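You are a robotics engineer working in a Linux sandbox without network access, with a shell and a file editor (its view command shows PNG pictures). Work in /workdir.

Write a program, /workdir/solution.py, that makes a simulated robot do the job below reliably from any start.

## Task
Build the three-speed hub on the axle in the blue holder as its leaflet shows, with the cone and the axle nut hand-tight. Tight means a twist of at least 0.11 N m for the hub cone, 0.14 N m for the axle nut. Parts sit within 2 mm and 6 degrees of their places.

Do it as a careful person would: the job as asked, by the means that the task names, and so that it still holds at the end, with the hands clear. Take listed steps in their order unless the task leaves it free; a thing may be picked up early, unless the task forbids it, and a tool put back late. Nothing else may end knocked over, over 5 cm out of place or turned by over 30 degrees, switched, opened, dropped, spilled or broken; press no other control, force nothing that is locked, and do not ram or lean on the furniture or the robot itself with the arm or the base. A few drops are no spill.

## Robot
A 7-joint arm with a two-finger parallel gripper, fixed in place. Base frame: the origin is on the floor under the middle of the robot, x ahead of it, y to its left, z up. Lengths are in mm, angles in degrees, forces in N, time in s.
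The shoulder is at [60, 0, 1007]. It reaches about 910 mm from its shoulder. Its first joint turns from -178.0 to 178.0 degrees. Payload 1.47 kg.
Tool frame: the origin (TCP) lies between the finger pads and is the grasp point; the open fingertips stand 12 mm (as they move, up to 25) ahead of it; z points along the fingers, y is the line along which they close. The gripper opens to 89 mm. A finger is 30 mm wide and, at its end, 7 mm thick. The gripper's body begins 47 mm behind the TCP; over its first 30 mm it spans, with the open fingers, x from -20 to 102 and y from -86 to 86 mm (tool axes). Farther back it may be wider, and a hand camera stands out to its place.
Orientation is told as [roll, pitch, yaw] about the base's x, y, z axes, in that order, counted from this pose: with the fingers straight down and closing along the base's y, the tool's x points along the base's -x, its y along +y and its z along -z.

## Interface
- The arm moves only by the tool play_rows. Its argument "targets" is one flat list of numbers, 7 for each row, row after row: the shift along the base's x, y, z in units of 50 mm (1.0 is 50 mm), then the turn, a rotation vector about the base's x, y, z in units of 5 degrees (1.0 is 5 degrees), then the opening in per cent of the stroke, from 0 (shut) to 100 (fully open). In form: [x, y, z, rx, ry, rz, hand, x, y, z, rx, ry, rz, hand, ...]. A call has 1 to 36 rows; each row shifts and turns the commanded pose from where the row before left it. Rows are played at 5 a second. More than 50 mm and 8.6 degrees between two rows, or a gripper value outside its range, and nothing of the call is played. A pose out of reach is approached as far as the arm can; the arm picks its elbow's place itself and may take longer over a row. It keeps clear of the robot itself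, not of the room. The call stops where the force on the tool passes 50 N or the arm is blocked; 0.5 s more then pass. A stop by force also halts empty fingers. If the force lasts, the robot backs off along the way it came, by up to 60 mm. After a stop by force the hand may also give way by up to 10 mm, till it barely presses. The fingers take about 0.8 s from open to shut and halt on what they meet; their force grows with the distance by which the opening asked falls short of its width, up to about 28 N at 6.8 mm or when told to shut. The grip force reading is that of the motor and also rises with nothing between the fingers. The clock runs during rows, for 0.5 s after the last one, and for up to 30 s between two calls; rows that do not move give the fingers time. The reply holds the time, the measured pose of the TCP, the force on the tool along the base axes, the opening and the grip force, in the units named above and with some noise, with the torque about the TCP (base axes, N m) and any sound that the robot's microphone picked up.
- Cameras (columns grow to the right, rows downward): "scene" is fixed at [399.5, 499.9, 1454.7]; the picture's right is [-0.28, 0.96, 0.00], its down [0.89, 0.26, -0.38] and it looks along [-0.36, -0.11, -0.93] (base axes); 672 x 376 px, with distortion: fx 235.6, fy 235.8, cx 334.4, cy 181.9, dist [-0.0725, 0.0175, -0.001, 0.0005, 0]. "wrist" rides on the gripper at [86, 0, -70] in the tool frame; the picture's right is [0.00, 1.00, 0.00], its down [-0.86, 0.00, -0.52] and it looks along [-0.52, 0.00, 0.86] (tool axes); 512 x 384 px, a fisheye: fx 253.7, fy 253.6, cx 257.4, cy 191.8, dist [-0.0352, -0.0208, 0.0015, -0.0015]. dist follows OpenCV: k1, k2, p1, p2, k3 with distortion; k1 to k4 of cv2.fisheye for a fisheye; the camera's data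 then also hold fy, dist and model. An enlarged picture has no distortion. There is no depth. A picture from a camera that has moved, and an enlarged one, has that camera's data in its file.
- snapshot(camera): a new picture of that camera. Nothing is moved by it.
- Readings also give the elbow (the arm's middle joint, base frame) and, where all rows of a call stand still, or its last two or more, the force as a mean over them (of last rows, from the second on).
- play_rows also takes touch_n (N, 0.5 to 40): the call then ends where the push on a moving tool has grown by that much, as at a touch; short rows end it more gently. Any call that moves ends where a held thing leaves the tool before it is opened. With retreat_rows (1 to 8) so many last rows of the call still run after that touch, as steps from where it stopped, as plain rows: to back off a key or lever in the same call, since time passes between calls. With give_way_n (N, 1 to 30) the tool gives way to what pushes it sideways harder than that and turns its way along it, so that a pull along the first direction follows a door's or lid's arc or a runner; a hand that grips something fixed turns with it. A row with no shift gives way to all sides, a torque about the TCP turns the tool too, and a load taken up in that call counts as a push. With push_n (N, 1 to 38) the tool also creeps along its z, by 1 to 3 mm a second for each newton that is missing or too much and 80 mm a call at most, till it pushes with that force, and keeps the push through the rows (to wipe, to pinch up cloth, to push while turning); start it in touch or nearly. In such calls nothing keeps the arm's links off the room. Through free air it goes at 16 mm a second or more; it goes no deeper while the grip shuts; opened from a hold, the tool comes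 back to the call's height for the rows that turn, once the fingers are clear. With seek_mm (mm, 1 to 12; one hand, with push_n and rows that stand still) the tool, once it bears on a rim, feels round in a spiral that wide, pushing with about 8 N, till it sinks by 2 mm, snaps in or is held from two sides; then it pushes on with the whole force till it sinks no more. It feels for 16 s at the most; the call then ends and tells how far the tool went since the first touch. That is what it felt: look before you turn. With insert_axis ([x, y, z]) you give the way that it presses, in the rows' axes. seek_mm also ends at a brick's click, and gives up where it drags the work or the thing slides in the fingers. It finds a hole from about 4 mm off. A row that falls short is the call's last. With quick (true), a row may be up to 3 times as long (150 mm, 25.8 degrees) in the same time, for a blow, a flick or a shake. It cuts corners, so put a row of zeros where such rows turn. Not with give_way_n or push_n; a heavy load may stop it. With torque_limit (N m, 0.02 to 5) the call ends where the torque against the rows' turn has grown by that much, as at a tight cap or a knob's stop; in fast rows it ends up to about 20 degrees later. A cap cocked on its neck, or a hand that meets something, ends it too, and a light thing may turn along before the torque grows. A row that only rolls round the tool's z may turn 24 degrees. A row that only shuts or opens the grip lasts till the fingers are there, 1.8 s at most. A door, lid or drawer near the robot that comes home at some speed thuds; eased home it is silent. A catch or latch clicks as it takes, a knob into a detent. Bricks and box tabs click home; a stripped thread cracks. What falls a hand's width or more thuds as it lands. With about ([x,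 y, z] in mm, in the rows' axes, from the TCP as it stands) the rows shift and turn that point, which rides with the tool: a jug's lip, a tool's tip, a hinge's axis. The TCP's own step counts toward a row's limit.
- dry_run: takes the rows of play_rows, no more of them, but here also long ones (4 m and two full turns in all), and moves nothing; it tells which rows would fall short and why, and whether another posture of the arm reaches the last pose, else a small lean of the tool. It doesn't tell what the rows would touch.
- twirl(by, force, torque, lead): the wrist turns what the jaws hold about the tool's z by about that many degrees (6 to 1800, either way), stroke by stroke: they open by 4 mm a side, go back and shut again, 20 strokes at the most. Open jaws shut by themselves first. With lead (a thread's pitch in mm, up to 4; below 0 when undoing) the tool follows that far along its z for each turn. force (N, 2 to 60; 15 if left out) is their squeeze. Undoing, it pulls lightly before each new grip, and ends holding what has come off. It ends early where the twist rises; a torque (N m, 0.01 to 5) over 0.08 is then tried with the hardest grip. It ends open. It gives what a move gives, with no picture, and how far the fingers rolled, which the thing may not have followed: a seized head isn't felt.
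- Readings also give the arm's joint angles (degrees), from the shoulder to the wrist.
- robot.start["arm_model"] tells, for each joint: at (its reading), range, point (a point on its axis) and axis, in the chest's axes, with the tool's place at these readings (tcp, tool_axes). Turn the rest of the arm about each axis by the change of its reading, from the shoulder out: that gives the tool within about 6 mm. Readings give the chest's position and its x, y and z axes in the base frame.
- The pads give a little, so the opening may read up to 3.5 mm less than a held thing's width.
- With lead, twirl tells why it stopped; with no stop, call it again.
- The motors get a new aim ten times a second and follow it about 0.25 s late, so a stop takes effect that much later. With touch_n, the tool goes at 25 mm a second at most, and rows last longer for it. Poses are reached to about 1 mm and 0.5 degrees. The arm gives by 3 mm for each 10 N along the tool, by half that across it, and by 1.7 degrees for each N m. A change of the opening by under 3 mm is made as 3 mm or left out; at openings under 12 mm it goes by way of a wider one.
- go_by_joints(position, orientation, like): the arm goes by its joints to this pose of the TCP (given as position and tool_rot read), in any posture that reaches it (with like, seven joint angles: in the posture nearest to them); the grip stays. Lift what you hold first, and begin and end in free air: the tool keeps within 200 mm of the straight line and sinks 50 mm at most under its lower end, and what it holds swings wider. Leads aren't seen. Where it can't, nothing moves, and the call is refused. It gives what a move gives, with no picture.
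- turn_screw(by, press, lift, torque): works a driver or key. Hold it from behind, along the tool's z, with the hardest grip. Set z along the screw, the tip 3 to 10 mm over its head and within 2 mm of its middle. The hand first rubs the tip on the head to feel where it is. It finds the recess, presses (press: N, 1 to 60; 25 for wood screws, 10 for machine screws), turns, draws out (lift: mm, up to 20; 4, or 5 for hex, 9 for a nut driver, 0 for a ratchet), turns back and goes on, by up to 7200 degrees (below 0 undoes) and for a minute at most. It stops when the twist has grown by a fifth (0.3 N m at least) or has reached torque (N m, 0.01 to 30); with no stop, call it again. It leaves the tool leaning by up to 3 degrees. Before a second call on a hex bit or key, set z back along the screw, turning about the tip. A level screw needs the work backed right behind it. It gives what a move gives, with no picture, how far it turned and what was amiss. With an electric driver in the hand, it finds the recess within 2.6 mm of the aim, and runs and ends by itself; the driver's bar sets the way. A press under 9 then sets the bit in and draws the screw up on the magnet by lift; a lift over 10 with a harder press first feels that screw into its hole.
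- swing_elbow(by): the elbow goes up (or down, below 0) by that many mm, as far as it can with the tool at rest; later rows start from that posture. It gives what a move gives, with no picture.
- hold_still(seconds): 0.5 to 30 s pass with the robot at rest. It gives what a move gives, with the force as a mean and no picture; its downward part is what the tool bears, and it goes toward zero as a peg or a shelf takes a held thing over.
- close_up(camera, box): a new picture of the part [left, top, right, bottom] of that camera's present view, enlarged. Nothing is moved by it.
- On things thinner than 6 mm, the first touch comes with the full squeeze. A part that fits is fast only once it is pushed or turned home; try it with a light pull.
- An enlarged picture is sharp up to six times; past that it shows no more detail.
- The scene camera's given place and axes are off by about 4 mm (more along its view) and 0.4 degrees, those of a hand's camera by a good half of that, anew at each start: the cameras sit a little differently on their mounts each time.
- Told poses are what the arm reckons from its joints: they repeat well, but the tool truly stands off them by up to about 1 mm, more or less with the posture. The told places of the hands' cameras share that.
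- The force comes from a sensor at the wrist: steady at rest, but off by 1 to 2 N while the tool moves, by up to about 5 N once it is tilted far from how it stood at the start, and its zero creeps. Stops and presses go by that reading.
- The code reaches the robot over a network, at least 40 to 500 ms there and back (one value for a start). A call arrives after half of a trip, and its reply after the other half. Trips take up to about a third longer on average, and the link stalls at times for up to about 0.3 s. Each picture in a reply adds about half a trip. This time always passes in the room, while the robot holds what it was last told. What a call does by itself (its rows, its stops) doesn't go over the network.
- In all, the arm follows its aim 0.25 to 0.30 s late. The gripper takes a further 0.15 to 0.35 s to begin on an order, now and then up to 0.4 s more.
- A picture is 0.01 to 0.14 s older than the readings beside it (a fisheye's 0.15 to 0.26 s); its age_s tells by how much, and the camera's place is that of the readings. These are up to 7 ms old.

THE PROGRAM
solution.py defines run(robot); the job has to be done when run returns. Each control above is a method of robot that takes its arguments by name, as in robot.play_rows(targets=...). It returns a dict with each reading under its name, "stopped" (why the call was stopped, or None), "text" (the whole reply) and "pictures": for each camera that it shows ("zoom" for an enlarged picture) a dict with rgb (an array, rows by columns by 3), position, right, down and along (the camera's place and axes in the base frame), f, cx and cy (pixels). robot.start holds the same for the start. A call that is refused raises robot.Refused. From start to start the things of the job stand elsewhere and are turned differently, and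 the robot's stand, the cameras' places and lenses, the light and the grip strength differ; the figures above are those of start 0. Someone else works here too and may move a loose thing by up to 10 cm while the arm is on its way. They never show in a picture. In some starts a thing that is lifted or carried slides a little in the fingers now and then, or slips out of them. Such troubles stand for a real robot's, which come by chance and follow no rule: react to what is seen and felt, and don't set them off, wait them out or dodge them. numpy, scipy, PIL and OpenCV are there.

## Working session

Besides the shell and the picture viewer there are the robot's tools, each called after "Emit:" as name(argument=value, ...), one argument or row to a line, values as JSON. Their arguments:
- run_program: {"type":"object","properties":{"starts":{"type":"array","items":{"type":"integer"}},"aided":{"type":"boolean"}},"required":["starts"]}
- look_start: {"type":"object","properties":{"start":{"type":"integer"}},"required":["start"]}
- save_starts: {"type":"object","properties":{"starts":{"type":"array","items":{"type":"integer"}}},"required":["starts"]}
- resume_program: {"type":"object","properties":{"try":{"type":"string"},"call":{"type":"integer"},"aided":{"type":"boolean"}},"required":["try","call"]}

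Start 0 reads:
time: 0.0
position: [135.0, 442.7, 1145.4]
tool_rot: [0.0, 0.0, 0.0]
force: [0.0, 0.0, 0.0]
ft_torque: [0.0, 0.0, 0.0]
grip_width: 88.9
grip_force: 0.1
joint angles: [78.7, -3.7, 1.6, 91.7, 0.1, 92.0, -99.7]
elbow: [65.0, 33.0, 1303.0]
chest position: [-0.0, 0.1, 1006.9]
chest axes: [[1.0, 0.0, 0.0], [0.0, 1.0, 0.0], [0.0, 0.0, 1.0]]
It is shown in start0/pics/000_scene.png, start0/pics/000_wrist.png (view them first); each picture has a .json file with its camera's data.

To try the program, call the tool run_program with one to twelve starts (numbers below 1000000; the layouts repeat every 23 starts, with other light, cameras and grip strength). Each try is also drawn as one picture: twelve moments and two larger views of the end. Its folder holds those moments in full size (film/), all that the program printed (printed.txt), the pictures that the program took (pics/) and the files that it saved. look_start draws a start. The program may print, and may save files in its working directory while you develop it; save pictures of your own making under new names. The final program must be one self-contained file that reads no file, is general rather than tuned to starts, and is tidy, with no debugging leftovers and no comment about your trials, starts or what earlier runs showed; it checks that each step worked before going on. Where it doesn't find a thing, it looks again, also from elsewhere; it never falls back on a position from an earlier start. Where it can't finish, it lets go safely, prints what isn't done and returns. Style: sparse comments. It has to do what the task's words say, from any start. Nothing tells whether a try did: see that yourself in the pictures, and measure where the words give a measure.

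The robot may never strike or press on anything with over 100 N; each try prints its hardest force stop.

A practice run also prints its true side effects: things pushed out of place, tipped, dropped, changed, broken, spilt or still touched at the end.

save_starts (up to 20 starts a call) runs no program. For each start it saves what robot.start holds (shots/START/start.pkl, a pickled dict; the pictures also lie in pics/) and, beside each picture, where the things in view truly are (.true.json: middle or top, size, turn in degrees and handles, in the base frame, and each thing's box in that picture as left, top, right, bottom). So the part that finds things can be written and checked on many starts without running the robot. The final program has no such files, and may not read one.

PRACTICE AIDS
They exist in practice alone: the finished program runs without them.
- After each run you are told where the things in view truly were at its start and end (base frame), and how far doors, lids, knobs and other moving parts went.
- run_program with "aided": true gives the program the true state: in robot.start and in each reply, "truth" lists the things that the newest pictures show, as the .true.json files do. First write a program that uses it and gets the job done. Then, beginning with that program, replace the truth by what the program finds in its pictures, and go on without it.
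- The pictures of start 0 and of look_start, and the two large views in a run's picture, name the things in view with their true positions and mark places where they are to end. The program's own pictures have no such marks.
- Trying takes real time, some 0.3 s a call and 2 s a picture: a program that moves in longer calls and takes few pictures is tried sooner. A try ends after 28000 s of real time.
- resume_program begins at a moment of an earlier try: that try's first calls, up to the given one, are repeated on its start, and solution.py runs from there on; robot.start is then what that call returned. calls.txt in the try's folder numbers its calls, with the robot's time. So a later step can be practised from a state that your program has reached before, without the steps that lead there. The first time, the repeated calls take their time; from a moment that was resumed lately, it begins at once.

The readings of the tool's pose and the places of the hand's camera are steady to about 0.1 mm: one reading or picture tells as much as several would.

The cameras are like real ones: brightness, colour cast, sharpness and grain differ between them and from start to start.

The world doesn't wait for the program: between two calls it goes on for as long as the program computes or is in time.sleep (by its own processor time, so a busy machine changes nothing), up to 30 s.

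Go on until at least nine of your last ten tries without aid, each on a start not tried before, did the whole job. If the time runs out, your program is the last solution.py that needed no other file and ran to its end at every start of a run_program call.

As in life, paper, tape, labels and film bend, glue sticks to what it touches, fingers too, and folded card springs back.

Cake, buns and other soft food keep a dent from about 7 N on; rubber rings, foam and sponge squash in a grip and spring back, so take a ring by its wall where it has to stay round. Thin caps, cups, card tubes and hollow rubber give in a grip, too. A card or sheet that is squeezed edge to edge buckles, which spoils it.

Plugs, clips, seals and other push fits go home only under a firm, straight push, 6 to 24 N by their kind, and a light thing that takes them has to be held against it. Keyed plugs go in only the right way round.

```bash
cd /workdir; ls -laR . | head -50; cat start0/pics/*.json; nproc; free -g; python3 -c "import cv2, numpy, scipy; print(cv2.__version__, numpy.__version__, scipy.__version__)"
```

```text
.:
total 16
drwxr-xr-x  4 agent agent 4096 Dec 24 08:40 .
drwxr-xr-x 22 root  root  4096 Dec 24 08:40 ..
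drwxr-xr-x  2 agent agent 4096 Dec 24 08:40 pics
drwxr-xr-x  3 agent agent 4096 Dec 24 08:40 start0

./pics:
total 8
drwxr-xr-x 2 agent agent 4096 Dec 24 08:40 .
drwxr-xr-x 4 agent agent 4096 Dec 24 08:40 ..

./start0:
total 12
drwxr-xr-x 3 agent agent 4096 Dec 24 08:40 .
drwxr-xr-x 4 agent agent 4096 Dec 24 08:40 ..
drwxr-xr-x 2 agent agent 4096 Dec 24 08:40 pics

./start0/pics:
total 664
drwxr-xr-x 2 agent agent   4096 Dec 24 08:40 .
drwxr-xr-x 3 agent agent   4096 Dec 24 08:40 ..
-rw-r--r-- 1 agent agent    273 Jan  1  1970 000_scene.json
-rw-r--r-- 1 agent agent 381925 Jan  1  1970 000_scene.png
-rw-r--r-- 1 agent agent    266 Jan  1  1970 000_wrist.json
-rw-r--r-- 1 agent agent 276736 Jan  1  1970 000_wrist.png
{"position": [399.5, 499.9, 1454.7], "right": [-0.284, 0.9588, 0.0], "down": [0.8874, 0.2628, -0.3788], "along": [-0.3632, -0.1076, -0.9255], "f": 235.6, "cx": 334.4, "cy": 181.9, "fy": 235.8, "dist": [-0.0725, 0.0175, -0.001, 0.0005, 0], "model": "radial", "age_s": 0.108}{"position": [49.4, 442.8, 1216.1], "right": [-0.0005, 1.0, 0.0004], "down": [0.856, 0.0003, 0.517], "along": [0.517, 0.0006, -0.856], "f": 253.7, "cx": 257.4, "cy": 191.8, "fy": 253.6, "dist": [-0.0352, -0.0208, 0.0015, -0.0015], "model": "fisheye", "age_s": 0.222}2
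               total        used        free      shared  buff/cache   available
Mem:               3           0           3           0           0           3
Swap:              0           0           0
4.12.0 2.3.5 1.16.1
```

View /workdir/start0/pics/000_scene.png

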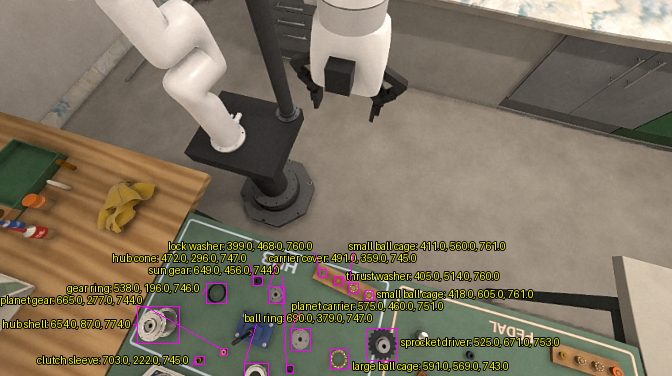

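View /workdir/start0/pics/000_wrist.png

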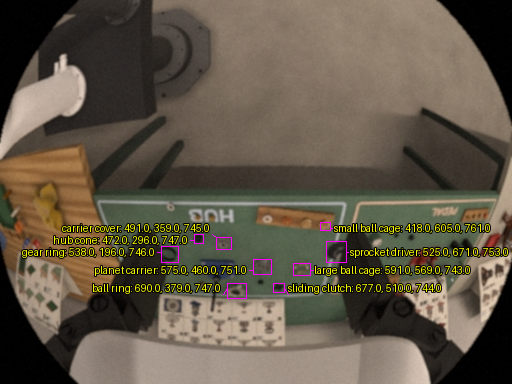

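Emit:
save_starts(
  starts=[0,1,2,3,4,5,6,7,8,9,10,11,12,13,14,15,16,17,18,19],
)

```text
shots/0: start.pkl, pics/000_scene.true.json, pics/000_wrist.true.json
shots/1: start.pkl, pics/000_scene.true.json, pics/000_wrist.true.json
shots/2: start.pkl, pics/000_scene.true.json, pics/000_wrist.true.json
shots/3: start.pkl, pics/000_scene.true.json, pics/000_wrist.true.json
shots/4: start.pkl, pics/000_scene.true.json, pics/000_wrist.true.json
shots/5: start.pkl, pics/000_scene.true.json, pics/000_wrist.true.json
shots/6: start.pkl, pics/000_scene.true.json, pics/000_wrist.true.json
shots/7: start.pkl, pics/000_scene.true.json, pics/000_wrist.true.json
shots/8: start.pkl, pics/000_scene.true.json, pics/000_wrist.true.json
shots/9: start.pkl, pics/000_scene.true.json, pics/000_wrist.true.json
shots/10: start.pkl, pics/000_scene.true.json, pics/000_wrist.true.json
shots/11: start.pkl, pics/000_scene.true.json, pics/000_wrist.true.json
shots/12: start.pkl, pics/000_scene.true.json, pics/000_wrist.true.json
shots/13: start.pkl, pics/000_scene.true.json, pics/000_wrist.true.json
shots/14: start.pkl, pics/000_scene.true.json, pics/000_wrist.true.json
shots/15: start.pkl, pics/000_scene.true.json, pics/000_wrist.true.json
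shots/16: start.pkl, pics/000_scene.true.json, pics/000_wrist.true.json
shots/17: start.pkl, pics/000_scene.true.json, pics/000_wrist.true.json
shots/18: start.pkl, pics/000_scene.true.json, pics/000_wrist.true.json
shots/19: start.pkl, pics/000_scene.true.json, pics/000_wrist.true.json
```

Emit:
look_start(
  start=0,
)

```text
time: 0.0
position: [135.0, 442.7, 1145.4]
tool_rot: [0.0, 0.0, 0.0]
force: [0.0, 0.0, 0.0]
ft_torque: [0.0, 0.0, 0.0]
grip_width: 88.9
grip_force: 0.1
joint angles: [78.7, -3.7, 1.6, 91.7, 0.1, 92.0, -99.7]
elbow: [65.0, 33.0, 1303.0]
chest position: [-0.0, 0.1, 1006.9]
chest axes: [[1.0, 0.0, 0.0], [0.0, 1.0, 0.0], [0.0, 0.0, 1.0]]
pictures: runs/002_start0/pics/000_scene.png, runs/002_start0/pics/000_wrist.png
```

```bash
cd /workdir; ls -R shots/0 runs; cat shots/0/pics/000_scene.true.json; echo; cat shots/0/pics/000_wrist.true.json; python3 -c "
import pickle
s=pickle.load(open('shots/0/start.pkl','rb'))
for k,v in s.items():
    if k!='pictures': print(k,':',v)
print({k:{kk:(vv if kk!='rgb' else vv.shape) for kk,vv in v.items()} for k,v in s['pictures'].items()})
"
```

```text
runs:
002_start0

runs/002_start0:
pics

runs/002_start0/pics:
000_scene.json
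000_scene.png
000_wrist.json
000_wrist.png

shots/0:
pics
start.pkl

shots/0/pics:
000_scene.json
000_scene.png
000_scene.true.json
000_wrist.json
000_wrist.png
000_wrist.true.json
{"time_s": 0.0, "things": [{"name": "small ball cage", "centre": [418.0, 605.0, 761.0], "size": [25.0, 25.0, 5.0], "yaw": -98.0, "tilt": 0, "foot_top_z": [759.0, 764.0], "box": [365, 290, 373, 300]}, {"name": "sprocket driver", "centre": [525.0, 671.0, 753.0], "size": [74.0, 74.0, 26.0], "yaw": -114.0, "tilt": 0, "foot_top_z": [740.0, 766.0], "box": [367, 328, 397, 360]}, {"name": "large ball cage", "centre": [591.0, 569.0, 743.0], "size": [44.0, 44.0, 6.0], "yaw": 91.0, "tilt": 0, "foot_top_z": [740.0, 746.0], "box": [330, 349, 348, 369]}, {"name": "ball ring", "centre": [690.0, 379.0, 747.0], "size": [58.0, 58.0, 15.0], "yaw": -100.0, "tilt": 0, "foot_top_z": [740.0, 755.0], "box": [244, 363, 268, 384]}, {"name": "clutch sleeve", "centre": [703.0, 222.0, 745.0], "size": [15.0, 15.0, 11.0], "yaw": 151.0, "tilt": 0, "foot_top_z": [740.0, 751.0], "box": [195, 356, 204, 364]}, {"name": "sliding clutch", "centre": [677.0, 510.0, 744.0], "size": [34.0, 34.0, 8.0], "yaw": 27.0, "tilt": 0, "foot_top_z": [740.0, 748.0]}, {"name": "planet carrier", "centre": [575.0, 460.0, 751.0], "size": [50.0, 50.0, 22.0], "yaw": -56.0, "tilt": 0, "foot_top_z": [740.0, 762.0], "box": [291, 328, 310, 350]}, {"name": "sun gear", "centre": [649.0, 456.0, 744.0], "size": [15.0, 15.0, 9.0], "yaw": -156.0, "tilt": 0, "foot_top_z": [740.0, 749.0], "box": [286, 365, 293, 373]}, {"name": "planet gear", "centre": [665.0, 277.0, 744.0], "size": [14.0, 14.0, 9.0], "yaw": 56.0, "tilt": 0, "foot_top_z": [740.0, 749.0], "box": [220, 348, 227, 355]}, {"name": "gear ring", "centre": [538.0, 196.0, 746.0], "size": [50.0, 50.0, 12.0],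 "yaw": 117.0, "tilt": 0, "foot_top_z": [740.0, 752.0], "box": [206, 283, 226, 303]}, {"name": "carrier cover", "centre": [491.0, 359.0, 745.0], "size": [41.0, 41.0, 11.0], "yaw": -55.0, "tilt": 0, "foot_top_z": [740.0, 751.0], "box": [269, 286, 284, 303]}, {"name": "thrust washer", "centre": [405.0, 514.0, 760.0], "size": [22.0, 22.0, 3.0], "yaw": -98.0, "tilt": 0, "foot_top_z": [759.0, 761.0], "box": [334, 276, 342, 285]}, {"name": "hub shell", "centre": [654.0, 87.0, 774.0], "size": [73.0, 73.0, 67.0], "yaw": -158.0, "tilt": 0, "foot_top_z": [740.0, 807.0], "box": [137, 306, 179, 343]}, {"name": "small ball cage", "centre": [411.0, 560.0, 761.0], "size": [25.0, 25.0, 5.0], "yaw": -98.0, "tilt": 0, "foot_top_z": [759.0, 764.0], "box": [349, 283, 358, 293]}, {"name": "lock washer", "centre": [399.0, 468.0, 760.0], "size": [20.0, 20.0, 2.0], "yaw": -98.0, "tilt": 0, "foot_top_z": [759.0, 761.0], "box": [319, 269, 326, 277]}, {"name": "hub cone", "centre": [472.0, 296.0, 747.0], "size": [23.0, 23.0, 15.0], "yaw": 66.0, "tilt": 0, "foot_top_z": [740.0, 755.0], "box": [253, 276, 262, 285]}]}
{"time_s": 0.0, "things": [{"name": "small ball cage", "centre": [418.0, 605.0, 761.0], "size": [25.0, 25.0, 5.0], "yaw": -98.0, "tilt": 0, "foot_top_z": [759.0, 764.0], "box": [320, 222, 330, 230]}, {"name": "sprocket driver", "centre": [525.0, 671.0, 753.0], "size": [74.0, 74.0, 26.0], "yaw": -114.0, "tilt": 0, "foot_top_z": [740.0, 766.0], "box": [326, 241, 346, 262]}, {"name": "large ball cage", "centre": [591.0, 569.0, 743.0], "size": [44.0, 44.0, 6.0], "yaw": 91.0, "tilt": 0, "foot_top_z": [740.0, 746.0], "box": [293, 263, 310, 275]}, {"name": "ball ring", "centre": [690.0, 379.0, 747.0], "size": [58.0, 58.0, 15.0], "yaw": -100.0, "tilt": 0, "foot_top_z": [740.0, 755.0], "box": [227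, 283, 246, 298]}, {"name": "clutch sleeve", "centre": [703.0, 222.0, 745.0], "size": [15.0, 15.0, 11.0], "yaw": 151.0, "tilt": 0, "foot_top_z": [740.0, 751.0]}, {"name": "sliding clutch", "centre": [677.0, 510.0, 744.0], "size": [34.0, 34.0, 8.0], "yaw": 27.0, "tilt": 0, "foot_top_z": [740.0, 748.0], "box": [273, 283, 284, 292]}, {"name": "planet carrier", "centre": [575.0, 460.0, 751.0], "size": [50.0, 50.0, 22.0], "yaw": -56.0, "tilt": 0, "foot_top_z": [740.0, 762.0], "box": [253, 259, 271, 274]}, {"name": "sun gear", "centre": [649.0, 456.0, 744.0], "size": [15.0, 15.0, 9.0], "yaw": -156.0, "tilt": 0, "foot_top_z": [740.0, 749.0]}, {"name": "planet gear", "centre": [665.0, 277.0, 744.0], "size": [14.0, 14.0, 9.0], "yaw": 56.0, "tilt": 0, "foot_top_z": [740.0, 749.0]}, {"name": "gear ring", "centre": [538.0, 196.0, 746.0], "size": [50.0, 50.0, 12.0], "yaw": 117.0, "tilt": 0, "foot_top_z": [740.0, 752.0], "box": [161, 246, 178, 262]}, {"name": "carrier cover", "centre": [491.0, 359.0, 745.0], "size": [41.0, 41.0, 11.0], "yaw": -55.0, "tilt": 0, "foot_top_z": [740.0, 751.0], "box": [216, 237, 231, 249]}, {"name": "thrust washer", "centre": [405.0, 514.0, 760.0], "size": [22.0, 22.0, 3.0], "yaw": -98.0, "tilt": 0, "foot_top_z": [759.0, 761.0]}, {"name": "hub shell", "centre": [654.0, 87.0, 774.0], "size": [73.0, 73.0, 67.0], "yaw": -158.0, "tilt": 0, "foot_top_z": [740.0, 807.0]}, {"name": "small ball cage", "centre": [411.0, 560.0, 761.0], "size": [25.0, 25.0, 5.0], "yaw": -98.0, "tilt": 0, "foot_top_z": [759.0, 764.0]}, {"name": "lock washer", "centre": [399.0, 468.0, 760.0], "size": [20.0, 20.0, 2.0], "yaw": -98.0, "tilt": 0, "foot_top_z": [759.0, 761.0]}, {"name": "hub cone", "centre": [472.0, 296.0, 747.0], "size": [23.0, 23.0, 15.0], "yaw": 66.0, "tilt": 0, "foot_top_z":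 [740.0, 755.0], "box": [194, 234, 203, 243]}]}stopped : None
text : time: 0.0
position: [135.0, 442.7, 1145.4]
tool_rot: [0.0, 0.0, 0.0]
force: [0.0, 0.0, 0.0]
ft_torque: [0.0, 0.0, 0.0]
grip_width: 88.9
grip_force: 0.1
joint angles: [78.7, -3.7, 1.6, 91.7, 0.1, 92.0, -99.7]
elbow: [65.0, 33.0, 1303.0]
chest position: [-0.0, 0.1, 1006.9]
chest axes: [[1.0, 0.0, 0.0], [0.0, 1.0, 0.0], [0.0, 0.0, 1.0]]
time : 0.0
position : [135.0, 442.7, 1145.4]
tool_rot : [0.0, 0.0, 0.0]
force : [0.0, 0.0, 0.0]
ft_torque : [0.0, 0.0, 0.0]
grip_width : 88.9
grip_force : 0.1
joint angles : [78.7, -3.7, 1.6, 91.7, 0.1, 92.0, -99.7]
elbow : [65.0, 33.0, 1303.0]
chest position : [-0.0, 0.1, 1006.9]
chest axes : [[1.0, 0.0, 0.0], [0.0, 1.0, 0.0], [0.0, 0.0, 1.0]]
arm_model : {'at': [78.7, -3.71, 1.61, 91.71, 0.1, 91.98, -99.66], 'range': [[-175.0, 175.0], [-116.0, 118.0], [-175.0, 175.0], [-3.0, 181.0], [-175.0, 175.0], [-95.0, 178.0], [-175.0, 175.0]], 'point': [[60.0, 0.0, 0.0], [60.0, 0.0, 0.0], [56.3, -18.6, 292.4], [65.1, 33.0, 295.8], [122.2, 367.8, 385.2], [122.2, 367.8, 385.2], [135.0, 442.7, 288.2]], 'axis': [[0.0, 0.0, 1.0], [-0.9806, 0.196, 0.0], [-0.0127, -0.0635, 0.9979], [-0.9857, 0.1685, -0.0018], [0.1683, 0.9851, 0.0349], [-0.9857, 0.1684, 0.0], [0.0001, 0.0003, -1.0]], 'slides': [False, False, False, False, False, False, False], 'tcp': [135.0, 442.8, 138.4], 'tool_axes': [[-1.0, 0.0007, -0.0001], [0.0007, 1.0, 0.0003], [0.0001, 0.0003, -1.0]]}
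{'scene': {'position': array([ 399.5,  499.9, 1454.7]), 'right': array([-0.284 ,  0.9588,  0.    ]), 'down': array([ 0.8874,  0.2628, -0.3788]), 'along': array([-0.3632, -0.1076, -0.9255]), 'f': 235.6, 'cx': 334.4, 'cy': 181.9, 'fy': 235.8, 'dist': array([-0.0725,  0.0175, -0.001 ,  0.0005,  0.    ]), 'model': 'radial', 'age_s': 0.108, 'rgb': (376, 672, 3)}, 'wrist': {'position': array([  49.4,  442.8, 1216.1]), 'right': array([-5.e-04,  1.e+00,  4.e-04]), 'down': array([8.56e-01, 3.00e-04, 5.17e-01]), 'along': array([ 5.17e-01,  6.00e-04, -8.56e-01]), 'f': 253.7, 'cx': 257.4, 'cy': 191.8, 'fy': 253.6, 'dist': array([-0.0352, -0.0208,  0.0015, -0.0015]), 'model': 'fisheye', 'age_s': 0.222, 'rgb': (384, 512, 3)}}
```

Emit:
save_starts(
  starts=[20,21,22,23,24],
)

```text
shots/20: start.pkl, pics/000_scene.true.json, pics/000_wrist.true.json
shots/21: start.pkl, pics/000_scene.true.json, pics/000_wrist.true.json
shots/22: start.pkl, pics/000_scene.true.json, pics/000_wrist.true.json
shots/23: start.pkl, pics/000_scene.true.json, pics/000_wrist.true.json
shots/24: start.pkl, pics/000_scene.true.json, pics/000_wrist.true.json
```

```bash
cd /workdir; cat > /tmp/m.py <<'E'
import pickle, json, numpy as np, cv2
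ims=[]
for i in range(25):
    s=pickle.load(open(f'shots/{i}/start.pkl','rb'))
    print(i, s['position'], s['tool_rot'], s['joint angles'], s['chest position'], s['pictures']['scene']['position'], s['pictures']['scene']['along'], s['pictures']['wrist']['position']-np.array(s['position']), s['pictures']['wrist']['f'])
    ims.append(s['pictures'])
for k in range(0,24,12):
    rows=[np.hstack([ims[k+r*3+c]['scene']['rgb'] for c in range(3)]) for r in range(4)]
    cv2.imwrite(f'/tmp/sc{k}.png', np.vstack(rows)[:,:,::-1])
    rows=[np.hstack([ims[k+r*4+c]['wrist']['rgb'] for c in range(4)]) for r in range(3)]
    cv2.imwrite(f'/tmp/wr{k}.png', np.vstack(rows)[:,:,::-1])
E
python3 /tmp/m.py
```

```text
0 [135.0, 442.7, 1145.4] [0.0, 0.0, 0.0] [78.7, -3.7, 1.6, 91.7, 0.1, 92.0, -99.7] [-0.0, 0.1, 1006.9] [ 399.5  499.9 1454.7] [-0.3632 -0.1076 -0.9255] [-85.6   0.1  70.7] 253.7
1 [313.1, 340.8, 1142.5] [0.0, 0.0, 0.0] [53.0, -8.7, 0.4, 97.4, 0.0, 91.2, -126.7] [-0.1, 0.1, 1007.1] [  50.4  649.5 1454.8] [ 0.2991 -0.3982 -0.8672] [-85.7   0.1  70.8] 253.7
2 [438.2, -56.0, 1153.6] [0.0, 0.0, -0.2] [74.9, -39.0, -52.3, 100.6, -30.8, 103.7, -158.1] [0.1, 0.0, 1006.9] [ 220.7  649.3 1455.2] [ 0.5877 -0.6199 -0.5199] [-85.6   0.4  70.9] 253.7
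3 [383.4, -79.4, 1127.2] [0.0, 0.0, 0.1] [-35.1, -27.9, 15.2, 115.9, 7.0, 91.2, 158.5] [-0.1, -0.1, 1007.1] [  50.8  499.8 1454.9] [ 0.6408 -0.1728 -0.748 ] [-85.5   0.2  70.6] 253.7
4 [-46.0, 391.2, 1153.1] [0.0, 0.0, 0.0] [104.2, -11.8, 0.8, 98.8, 0.2, 93.0, -75.0] [0.1, 0.0, 1007.1] [  50.1  499.7 1454.7] [ 0.1064 -0.2669 -0.9578] [-85.7   0.   70.9] 253.7
5 [193.8, 314.5, 1147.8] [0.2, -0.1, 0.0] [66.3, -24.2, 0.4, 110.6, 0.2, 93.4, -113.2] [0.1, -0.0, 1007.1] [ 399.5 -499.  1295.2] [-0.3914  0.7839 -0.4821] [-85.9  -0.1  70.7] 253.7
6 [393.1, 32.0, 1157.3] [-0.1, 0.1, 0.1] [79.6, -43.1, -42.5, 107.1, -28.5, 105.6, -142.5] [0.0, -0.2, 1007.0] [  50.8  649.6 1455.1] [ 0.6498 -0.3858 -0.6549] [-85.5  -0.5  71.1] 253.7
7 [368.8, 44.4, 1179.7] [0.0, 0.0, 0.0] [80.4, -44.0, -38.1, 105.5, -27.1, 109.5, -138.8] [0.0, 0.0, 1007.1] [  50.4  649.1 1455.1] [ 0.3339 -0.72   -0.6083] [-85.9  -0.5  70.3] 253.7
8 [445.1, -96.6, 1119.6] [0.0, 0.0, 0.0] [-41.8, -16.4, 22.9, 107.2, 6.3, 88.0, 160.0] [-0.2, -0.1, 1007.0] [ 220.7  499.4 1455. ] [ 0.5224 -0.5474 -0.6538] [-85.7   0.1  70.8] 253.7
9 [394.0, -118.7, 1079.3] [0.0, 0.0, 0.0] [-92.4, -45.2, 48.1, 119.5, 32.0, 93.8, 128.1] [-0.1, 0.1, 1007.1] [ 221.  -649.7 1455.2] [ 0.8042  0.1956 -0.5613] [-85.6   0.1  70.9] 253.7
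10 [422.5, 276.0, 1132.3] [0.0, 0.0, -0.1] [36.9, -3.1, 0.4, 93.2, 0.0, 89.8, -142.7] [0.2, 0.1, 1007.0] [  50.8 -499.3 1455.1] [ 0.5728  0.5172 -0.6359] [-85.6   0.1  70.7] 253.7
11 [403.0, 301.5, 1158.3] [0.0, 0.0, 0.0] [40.6, -1.4, 0.6, 87.0, 0.0, 94.5, -138.7] [-0.0, 0.1, 1007.0] [  50.9  650.1 1455.1] [ 0.7737  0.0456 -0.6319] [-85.5  -0.3  70.6] 253.7
12 [364.0, -51.0, 1096.0] [0.0, 0.0, 0.0] [68.7, -58.0, -42.0, 122.0, -35.9, 104.7, -147.2] [0.1, -0.1, 1007.0] [ 399.8  499.5 1454.7] [-0.148  -0.3498 -0.9251] [-85.7   0.2  70.8] 253.7
13 [459.7, -56.7, 1166.5] [0.0, 0.0, -0.1] [98.5, -53.2, -53.3, 91.5, -46.5, 117.5, -146.1] [-0.1, 0.2, 1007.1] [ 219.5 -649.  1455.3] [-0.3735  0.8054 -0.4602] [-85.6  -0.1  70.6] 253.7
14 [126.3, -345.8, 1153.2] [0.1, -0.3, 0.1] [-77.3, -21.8, -1.5, 107.7, -0.3, 94.1, 101.2] [0.1, 0.0, 1007.0] [ 220.  -500.4 1454.7] [-0.0094 -0.2947 -0.9556] [-86.1  -0.3  70.2] 253.7
15 [369.0, 12.2, 1136.6] [0.1, -0.1, 0.0] [76.9, -51.1, -39.5, 114.7, -31.1, 106.2, -140.1] [-0.1, -0.0, 1007.1] [ 400.   499.3 1454.8] [ 0.0517 -0.5256 -0.8491] [-85.7   0.   70.6] 253.7
16 [262.7, 376.0, 1133.3] [0.0, 0.0, 0.0] [60.7, -8.6, 0.9, 99.0, 0.1, 89.7, -118.4] [-0.1, 0.0, 1007.1] [  50.7  499.6 1294.9] [ 0.5772 -0.3454 -0.7399] [-86.1  -0.3  70.8] 253.7
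17 [429.8, -166.0, 1112.3] [0.0, 0.0, 0.0] [-40.9, -14.0, 14.3, 107.2, 3.4, 86.4, 152.7] [0.0, 0.1, 1007.0] [  50.1 -649.4 1454.8] [ 0.0394  0.5312 -0.8464] [-85.3   0.2  71.1] 253.7
18 [296.6, 392.1, 1071.3] [0.0, 0.0, 0.0] [57.4, -4.2, 1.5, 104.5, 0.1, 79.7, -121.2] [0.2, 0.1, 1006.9] [ 400.2  649.2 1454.9] [ 0.1897 -0.677  -0.7112] [-85.7  -0.1  70.6] 253.7
19 [396.8, 17.8, 1124.3] [0.0, 0.0, -0.1] [77.9, -46.8, -44.0, 113.5, -31.1, 102.0, -142.6] [-0.1, 0.1, 1007.0] [ 399.4 -498.4 1453.3] [-0.1988  0.5114 -0.8361] [-86.1  -0.1  71. ] 253.7
20 [391.4, 18.0, 1135.9] [0.2, -0.1, -0.1] [85.2, -51.8, -43.8, 111.3, -34.7, 107.5, -137.3] [-0.1, 0.1, 1007.1] [ 400.4  499.2 1294.9] [ 0.3228 -0.6387 -0.6985] [-85.8   0.1  70.8] 253.7
21 [379.9, 94.8, 1141.6] [0.0, 0.0, 0.0] [70.0, -34.8, -34.7, 112.0, -19.1, 97.3, -142.2] [0.1, -0.1, 1007.0] [ 220.6 -649.1 1295.2] [ 0.4296  0.7389 -0.5191] [-85.9  -0.2  70.8] 253.7
22 [326.4, 326.8, 1142.7] [0.0, 0.0, 0.0] [50.0, -9.2, 0.7, 98.0, 0.1, 91.3, -129.2] [0.0, -0.2, 1007.1] [  50.8  499.5 1295.1] [ 0.661  -0.4722 -0.5832] [-85.9  -0.2  70.8] 253.7
23 [240.9, 345.5, 1161.5] [0.0, 0.0, 0.0] [62.0, -14.3, 0.3, 99.7, 0.1, 94.6, -117.7] [-0.1, -0.0, 1007.1] [  50.8  499.5 1295.2] [ 0.6951 -0.4525 -0.5586] [-85.6  -0.2  71.1] 253.7
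24 [25.8, 440.8, 1075.4] [0.0, 0.0, 0.0] [93.5, -7.2, 0.9, 107.1, 0.1, 80.2, -85.6] [0.1, 0.1, 1007.3] [ 399.7  499.9 1454.7] [-0.2042 -0.0996 -0.9738] [-85.8  -0.2  70.7] 253.7
```

View /tmp/sc0.png

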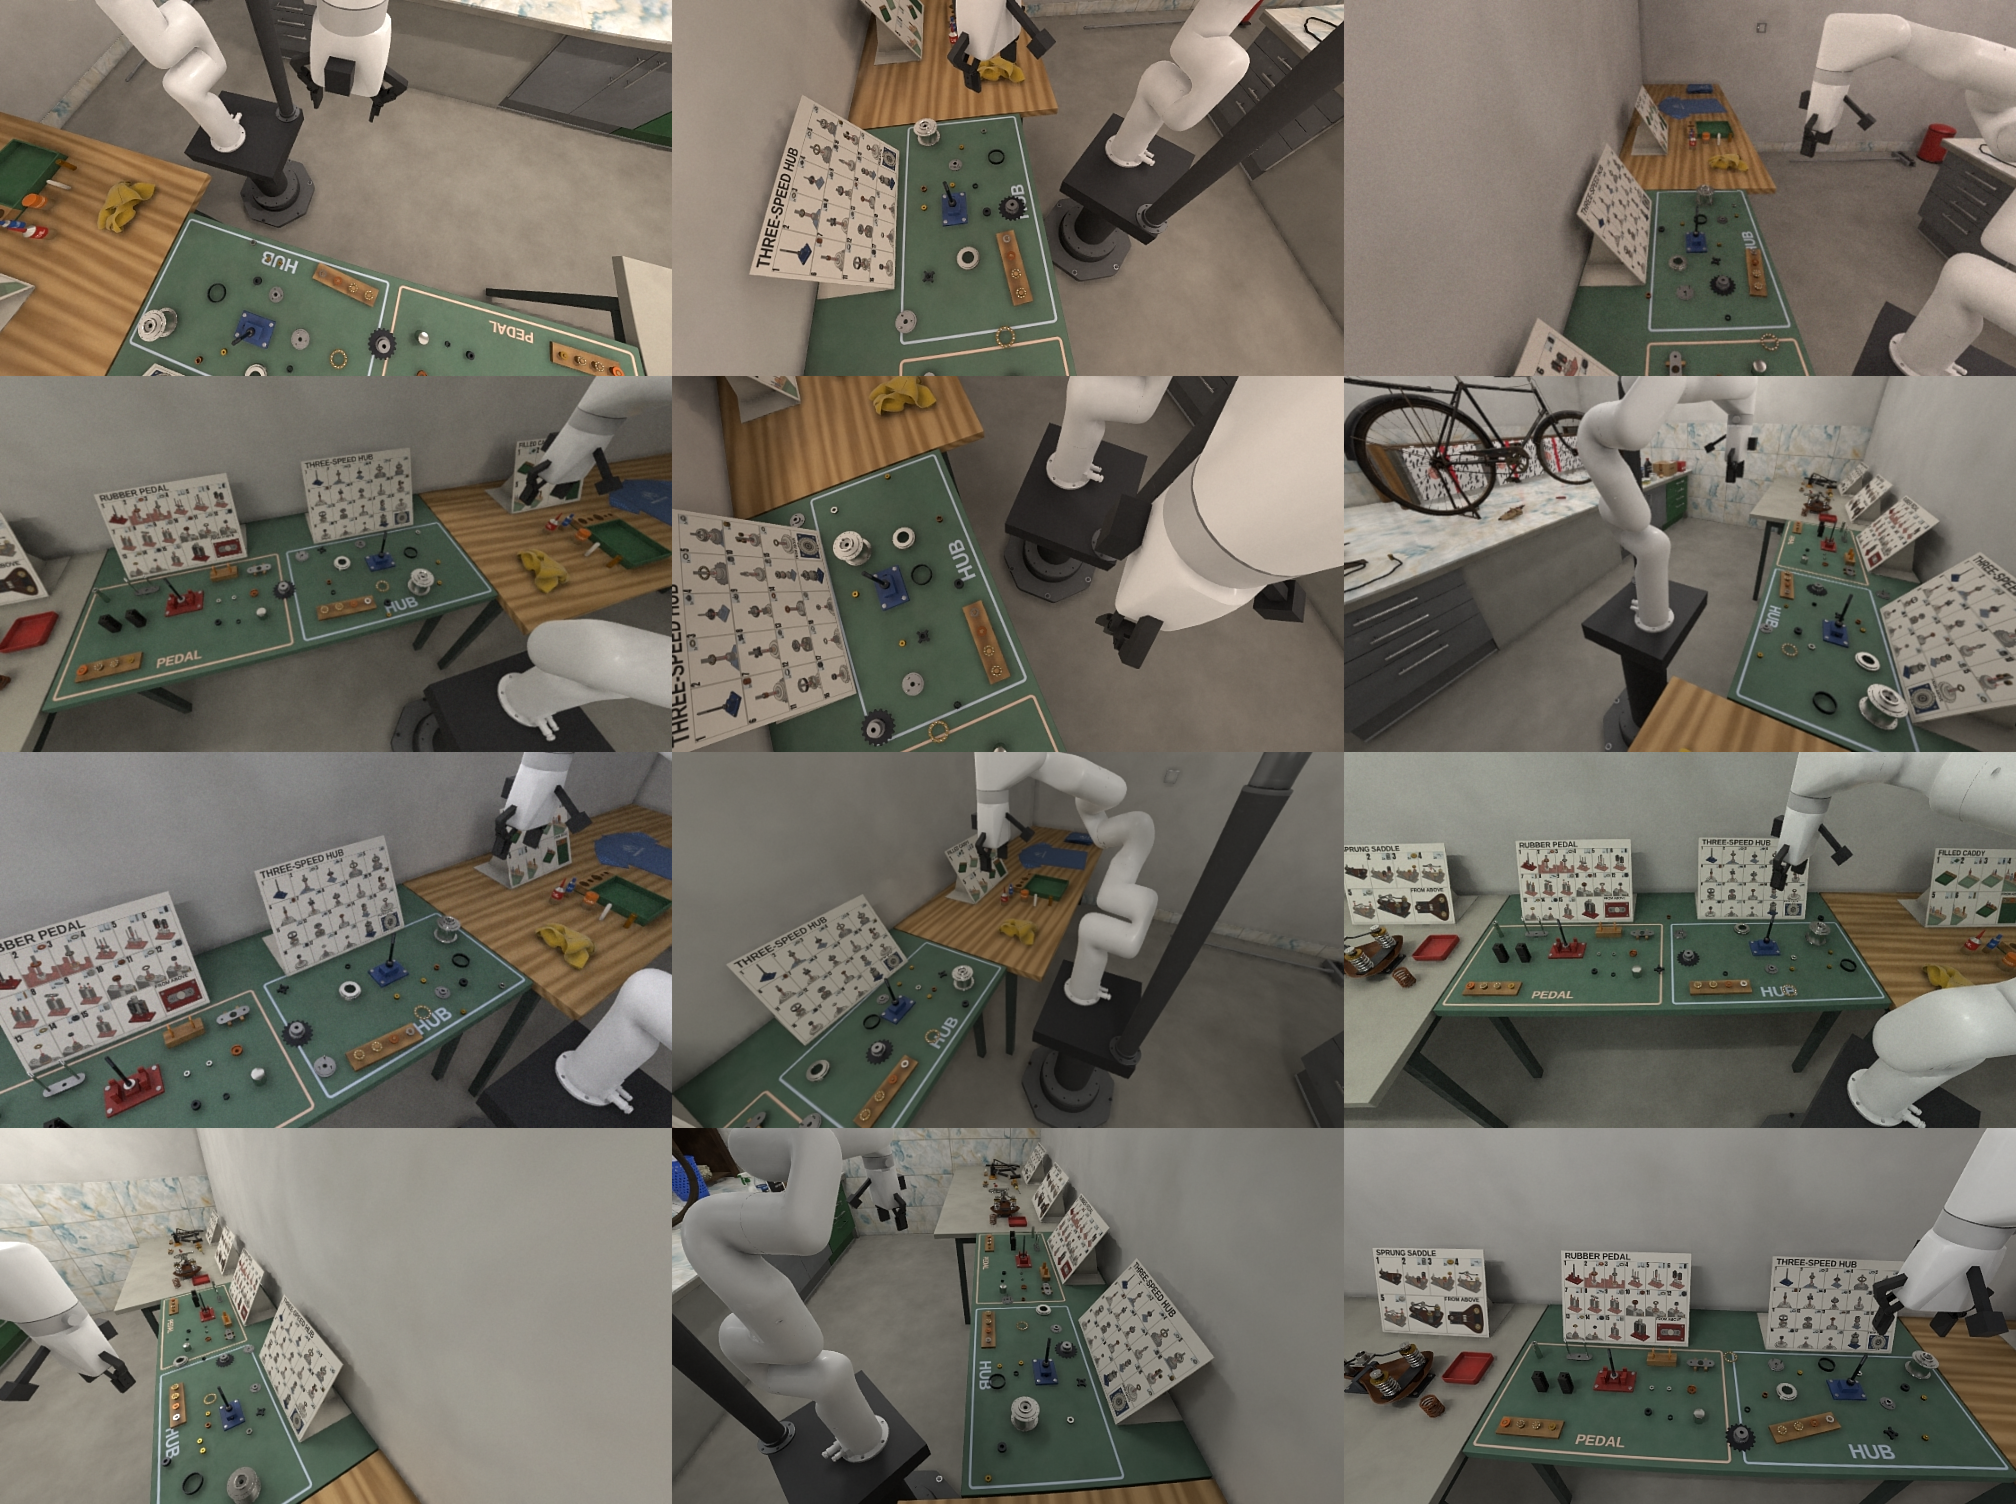

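View /tmp/wr0.png

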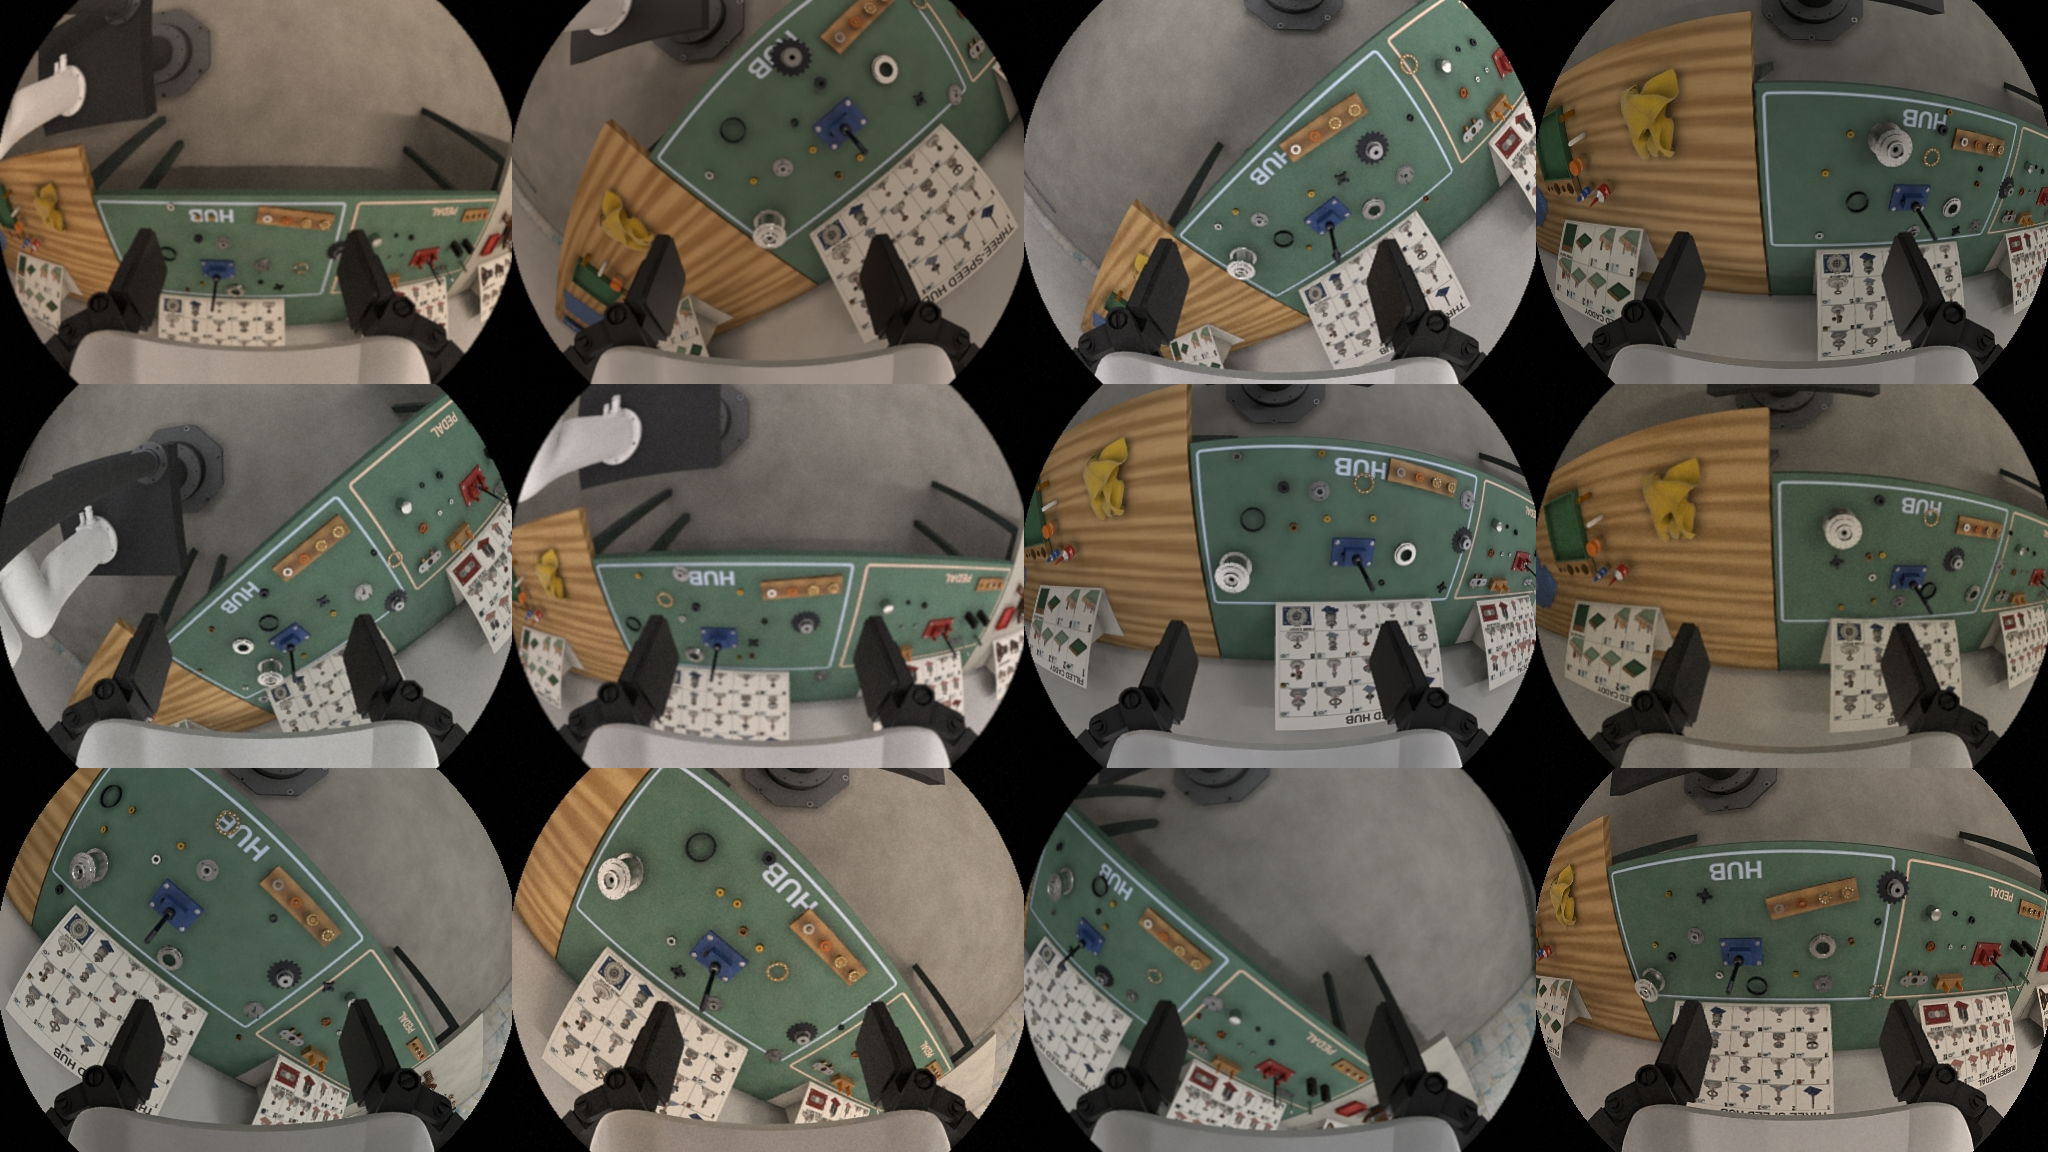

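```bash
cd /workdir; cat > /tmp/m.py <<'E'
import json, numpy as np, collections
sz=collections.defaultdict(list)
for i in range(25):
    th={}
    for c in ['scene','wrist']:
        for t in json.load(open(f'shots/{i}/pics/000_{c}.true.json'))['things']:
            th[(t['name'],tuple(t['centre']))]=t
    P=np.array([k[1] for k in th])
    print(i,len(th),P.min(0),P.max(0), 'maxr', np.hypot(P[:,0]-60,P[:,1]).max().round(), 'minr', np.hypot(P[:,0]-60,P[:,1]).min().round())
    for k,t in th.items(): sz[k[0]].append((tuple(t['size']),tuple(t['foot_top_z']),t['tilt'], tuple(sorted(set(t)-{'box'}))))
for k,v in sz.items(): print(k,collections.Counter([x[:3] for x in v]), set(x[3] for x in v))
E
python3 /tmp/m.py
cat > solution.py <<'E'
def run(robot):
    x0,y0,x1,y1=0,130,200,376
    for r in range(4):
        for c in range(2):
            robot.close_up(camera='scene', box=[x0+c*88, y0+r*60, x0+c*88+112, y0+r*60+63])
    print(robot.start.get('truth'))
E
```

```text
0 16 [399.  87. 743.] [703. 671. 774.] maxr 816.0 minr 507.0
1 16 [ 51. 212. 743.] [596. 762. 774.] maxr 786.0 minr 411.0
2 16 [ 346. -160.  743.] [848. 311. 774.] maxr 804.0 minr 348.0
3 16 [380.  26. 743.] [702. 537. 774.] maxr 778.0 minr 387.0
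4 16 [ 45. 209. 743.] [682. 766. 774.] maxr 787.0 minr 377.0
5 16 [393. -71. 743.] [770. 485. 774.] maxr 860.0 minr 337.0
6 16 [332. -72. 743.] [636. 493. 774.] maxr 741.0 minr 291.0
7 15 [399. 142. 743.] [669. 693. 774.] maxr 842.0 minr 406.0
8 16 [ 264. -550.  743.] [774.  68. 774.] maxr 721.0 minr 334.0
9 16 [ 341. -377.  743.] [844. 138. 774.] maxr 791.0 minr 363.0
10 16 [ 208. -323.  743.] [783. 113. 774.] maxr 724.0 minr 339.0
11 16 [434. -76. 743.] [704. 514. 774.] maxr 824.0 minr 384.0
12 16 [450.  -5. 743.] [825. 655. 774.] maxr 808.0 minr 414.0
13 16 [452. -81. 743.] [750. 443. 774.] maxr 803.0 minr 436.0
14 15 [  56. -619.  743.] [ 651. -349.  774.] maxr 820.0 minr 417.0
15 16 [203.  -5. 743.] [723. 540. 774.] maxr 700.0 minr 398.0
16 16 [163.  33. 743.] [599. 667. 774.] maxr 740.0 minr 334.0
17 16 [  97. -629.  743.] [ 681. -349.  774.] maxr 852.0 minr 387.0
18 16 [ 258. -213.  743.] [803. 400. 774.] maxr 745.0 minr 344.0
19 16 [ 281. -393.  743.] [775. 186. 774.] maxr 725.0 minr 346.0
20 16 [ 341. -240.  743.] [687. 369. 774.] maxr 687.0 minr 313.0
21 16 [ 340. -390.  743.] [797.  94. 774.] maxr 737.0 minr 312.0
22 16 [ 279. -149.  743.] [707. 412. 774.] maxr 676.0 minr 339.0
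23 16 [405.  87. 743.] [703. 671. 774.] maxr 816.0 minr 462.0
24 16 [-25. 212. 743.] [596. 762. 774.] maxr 786.0 minr 411.0
small ball cage Counter({((25.0, 25.0, 5.0), (759.0, 764.0), 0): 50}) {('centre', 'foot_top_z', 'name', 'size', 'tilt', 'yaw')}
sprocket driver Counter({((74.0, 74.0, 26.0), (740.0, 766.0), 0): 25}) {('centre', 'foot_top_z', 'name', 'size', 'tilt', 'yaw')}
large ball cage Counter({((44.0, 44.0, 6.0), (740.0, 746.0), 0): 25}) {('centre', 'foot_top_z', 'name', 'size', 'tilt', 'yaw')}
ball ring Counter({((58.0, 58.0, 15.0), (740.0, 755.0), 0): 25}) {('centre', 'foot_top_z', 'name', 'size', 'tilt', 'yaw')}
clutch sleeve Counter({((15.0, 15.0, 11.0), (740.0, 751.0), 0): 18}) {('centre', 'foot_top_z', 'name', 'size', 'tilt', 'yaw')}
sliding clutch Counter({((34.0, 34.0, 8.0), (740.0, 748.0), 0): 25}) {('centre', 'foot_top_z', 'name', 'size', 'tilt', 'yaw')}
planet carrier Counter({((50.0, 50.0, 22.0), (740.0, 762.0), 0): 25}) {('centre', 'foot_top_z', 'name', 'size', 'tilt', 'yaw')}
sun gear Counter({((15.0, 15.0, 9.0), (740.0, 749.0), 0): 16}) {('centre', 'foot_top_z', 'name', 'size', 'tilt', 'yaw')}
planet gear Counter({((14.0, 14.0, 9.0), (740.0, 749.0), 0): 45}) {('centre', 'foot_top_z', 'name', 'size', 'tilt', 'yaw')}
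gear ring Counter({((50.0, 50.0, 12.0), (740.0, 752.0), 0): 25}) {('centre', 'foot_top_z', 'name', 'size', 'tilt', 'yaw')}
carrier cover Counter({((41.0, 41.0, 11.0), (740.0, 751.0), 0): 25}) {('centre', 'foot_top_z', 'name', 'size', 'tilt', 'yaw')}
thrust washer Counter({((22.0, 22.0, 3.0), (759.0, 761.0), 0): 25}) {('centre', 'foot_top_z', 'name', 'size', 'tilt', 'yaw')}
hub shell Counter({((73.0, 73.0, 67.0), (740.0, 807.0), 0): 25}) {('centre', 'foot_top_z', 'name', 'size', 'tilt', 'yaw')}
lock washer Counter({((20.0, 20.0, 2.0), (759.0, 761.0), 0): 17}) {('centre', 'foot_top_z', 'name', 'size', 'tilt', 'yaw')}
hub cone Counter({((23.0, 23.0, 15.0), (740.0, 755.0), 0): 15}) {('centre', 'foot_top_z', 'name', 'size', 'tilt', 'yaw')}
axle nut Counter({((17.0, 20.0, 8.0), (740.0, 748.0), 0): 8}) {('centre', 'foot_top_z', 'name', 'size', 'tilt', 'yaw')}
long peg board Counter({((184.0, 48.0, 23.0), (740.0, 763.0), 0): 2}) {('centre', 'foot_top_z', 'name', 'size', 'tilt', 'yaw')}
pedal dust cap Counter({((30.0, 30.0, 32.0), (740.0, 772.0), 0): 2}) {('centre', 'foot_top_z', 'name', 'size', 'tilt', 'yaw')}
```

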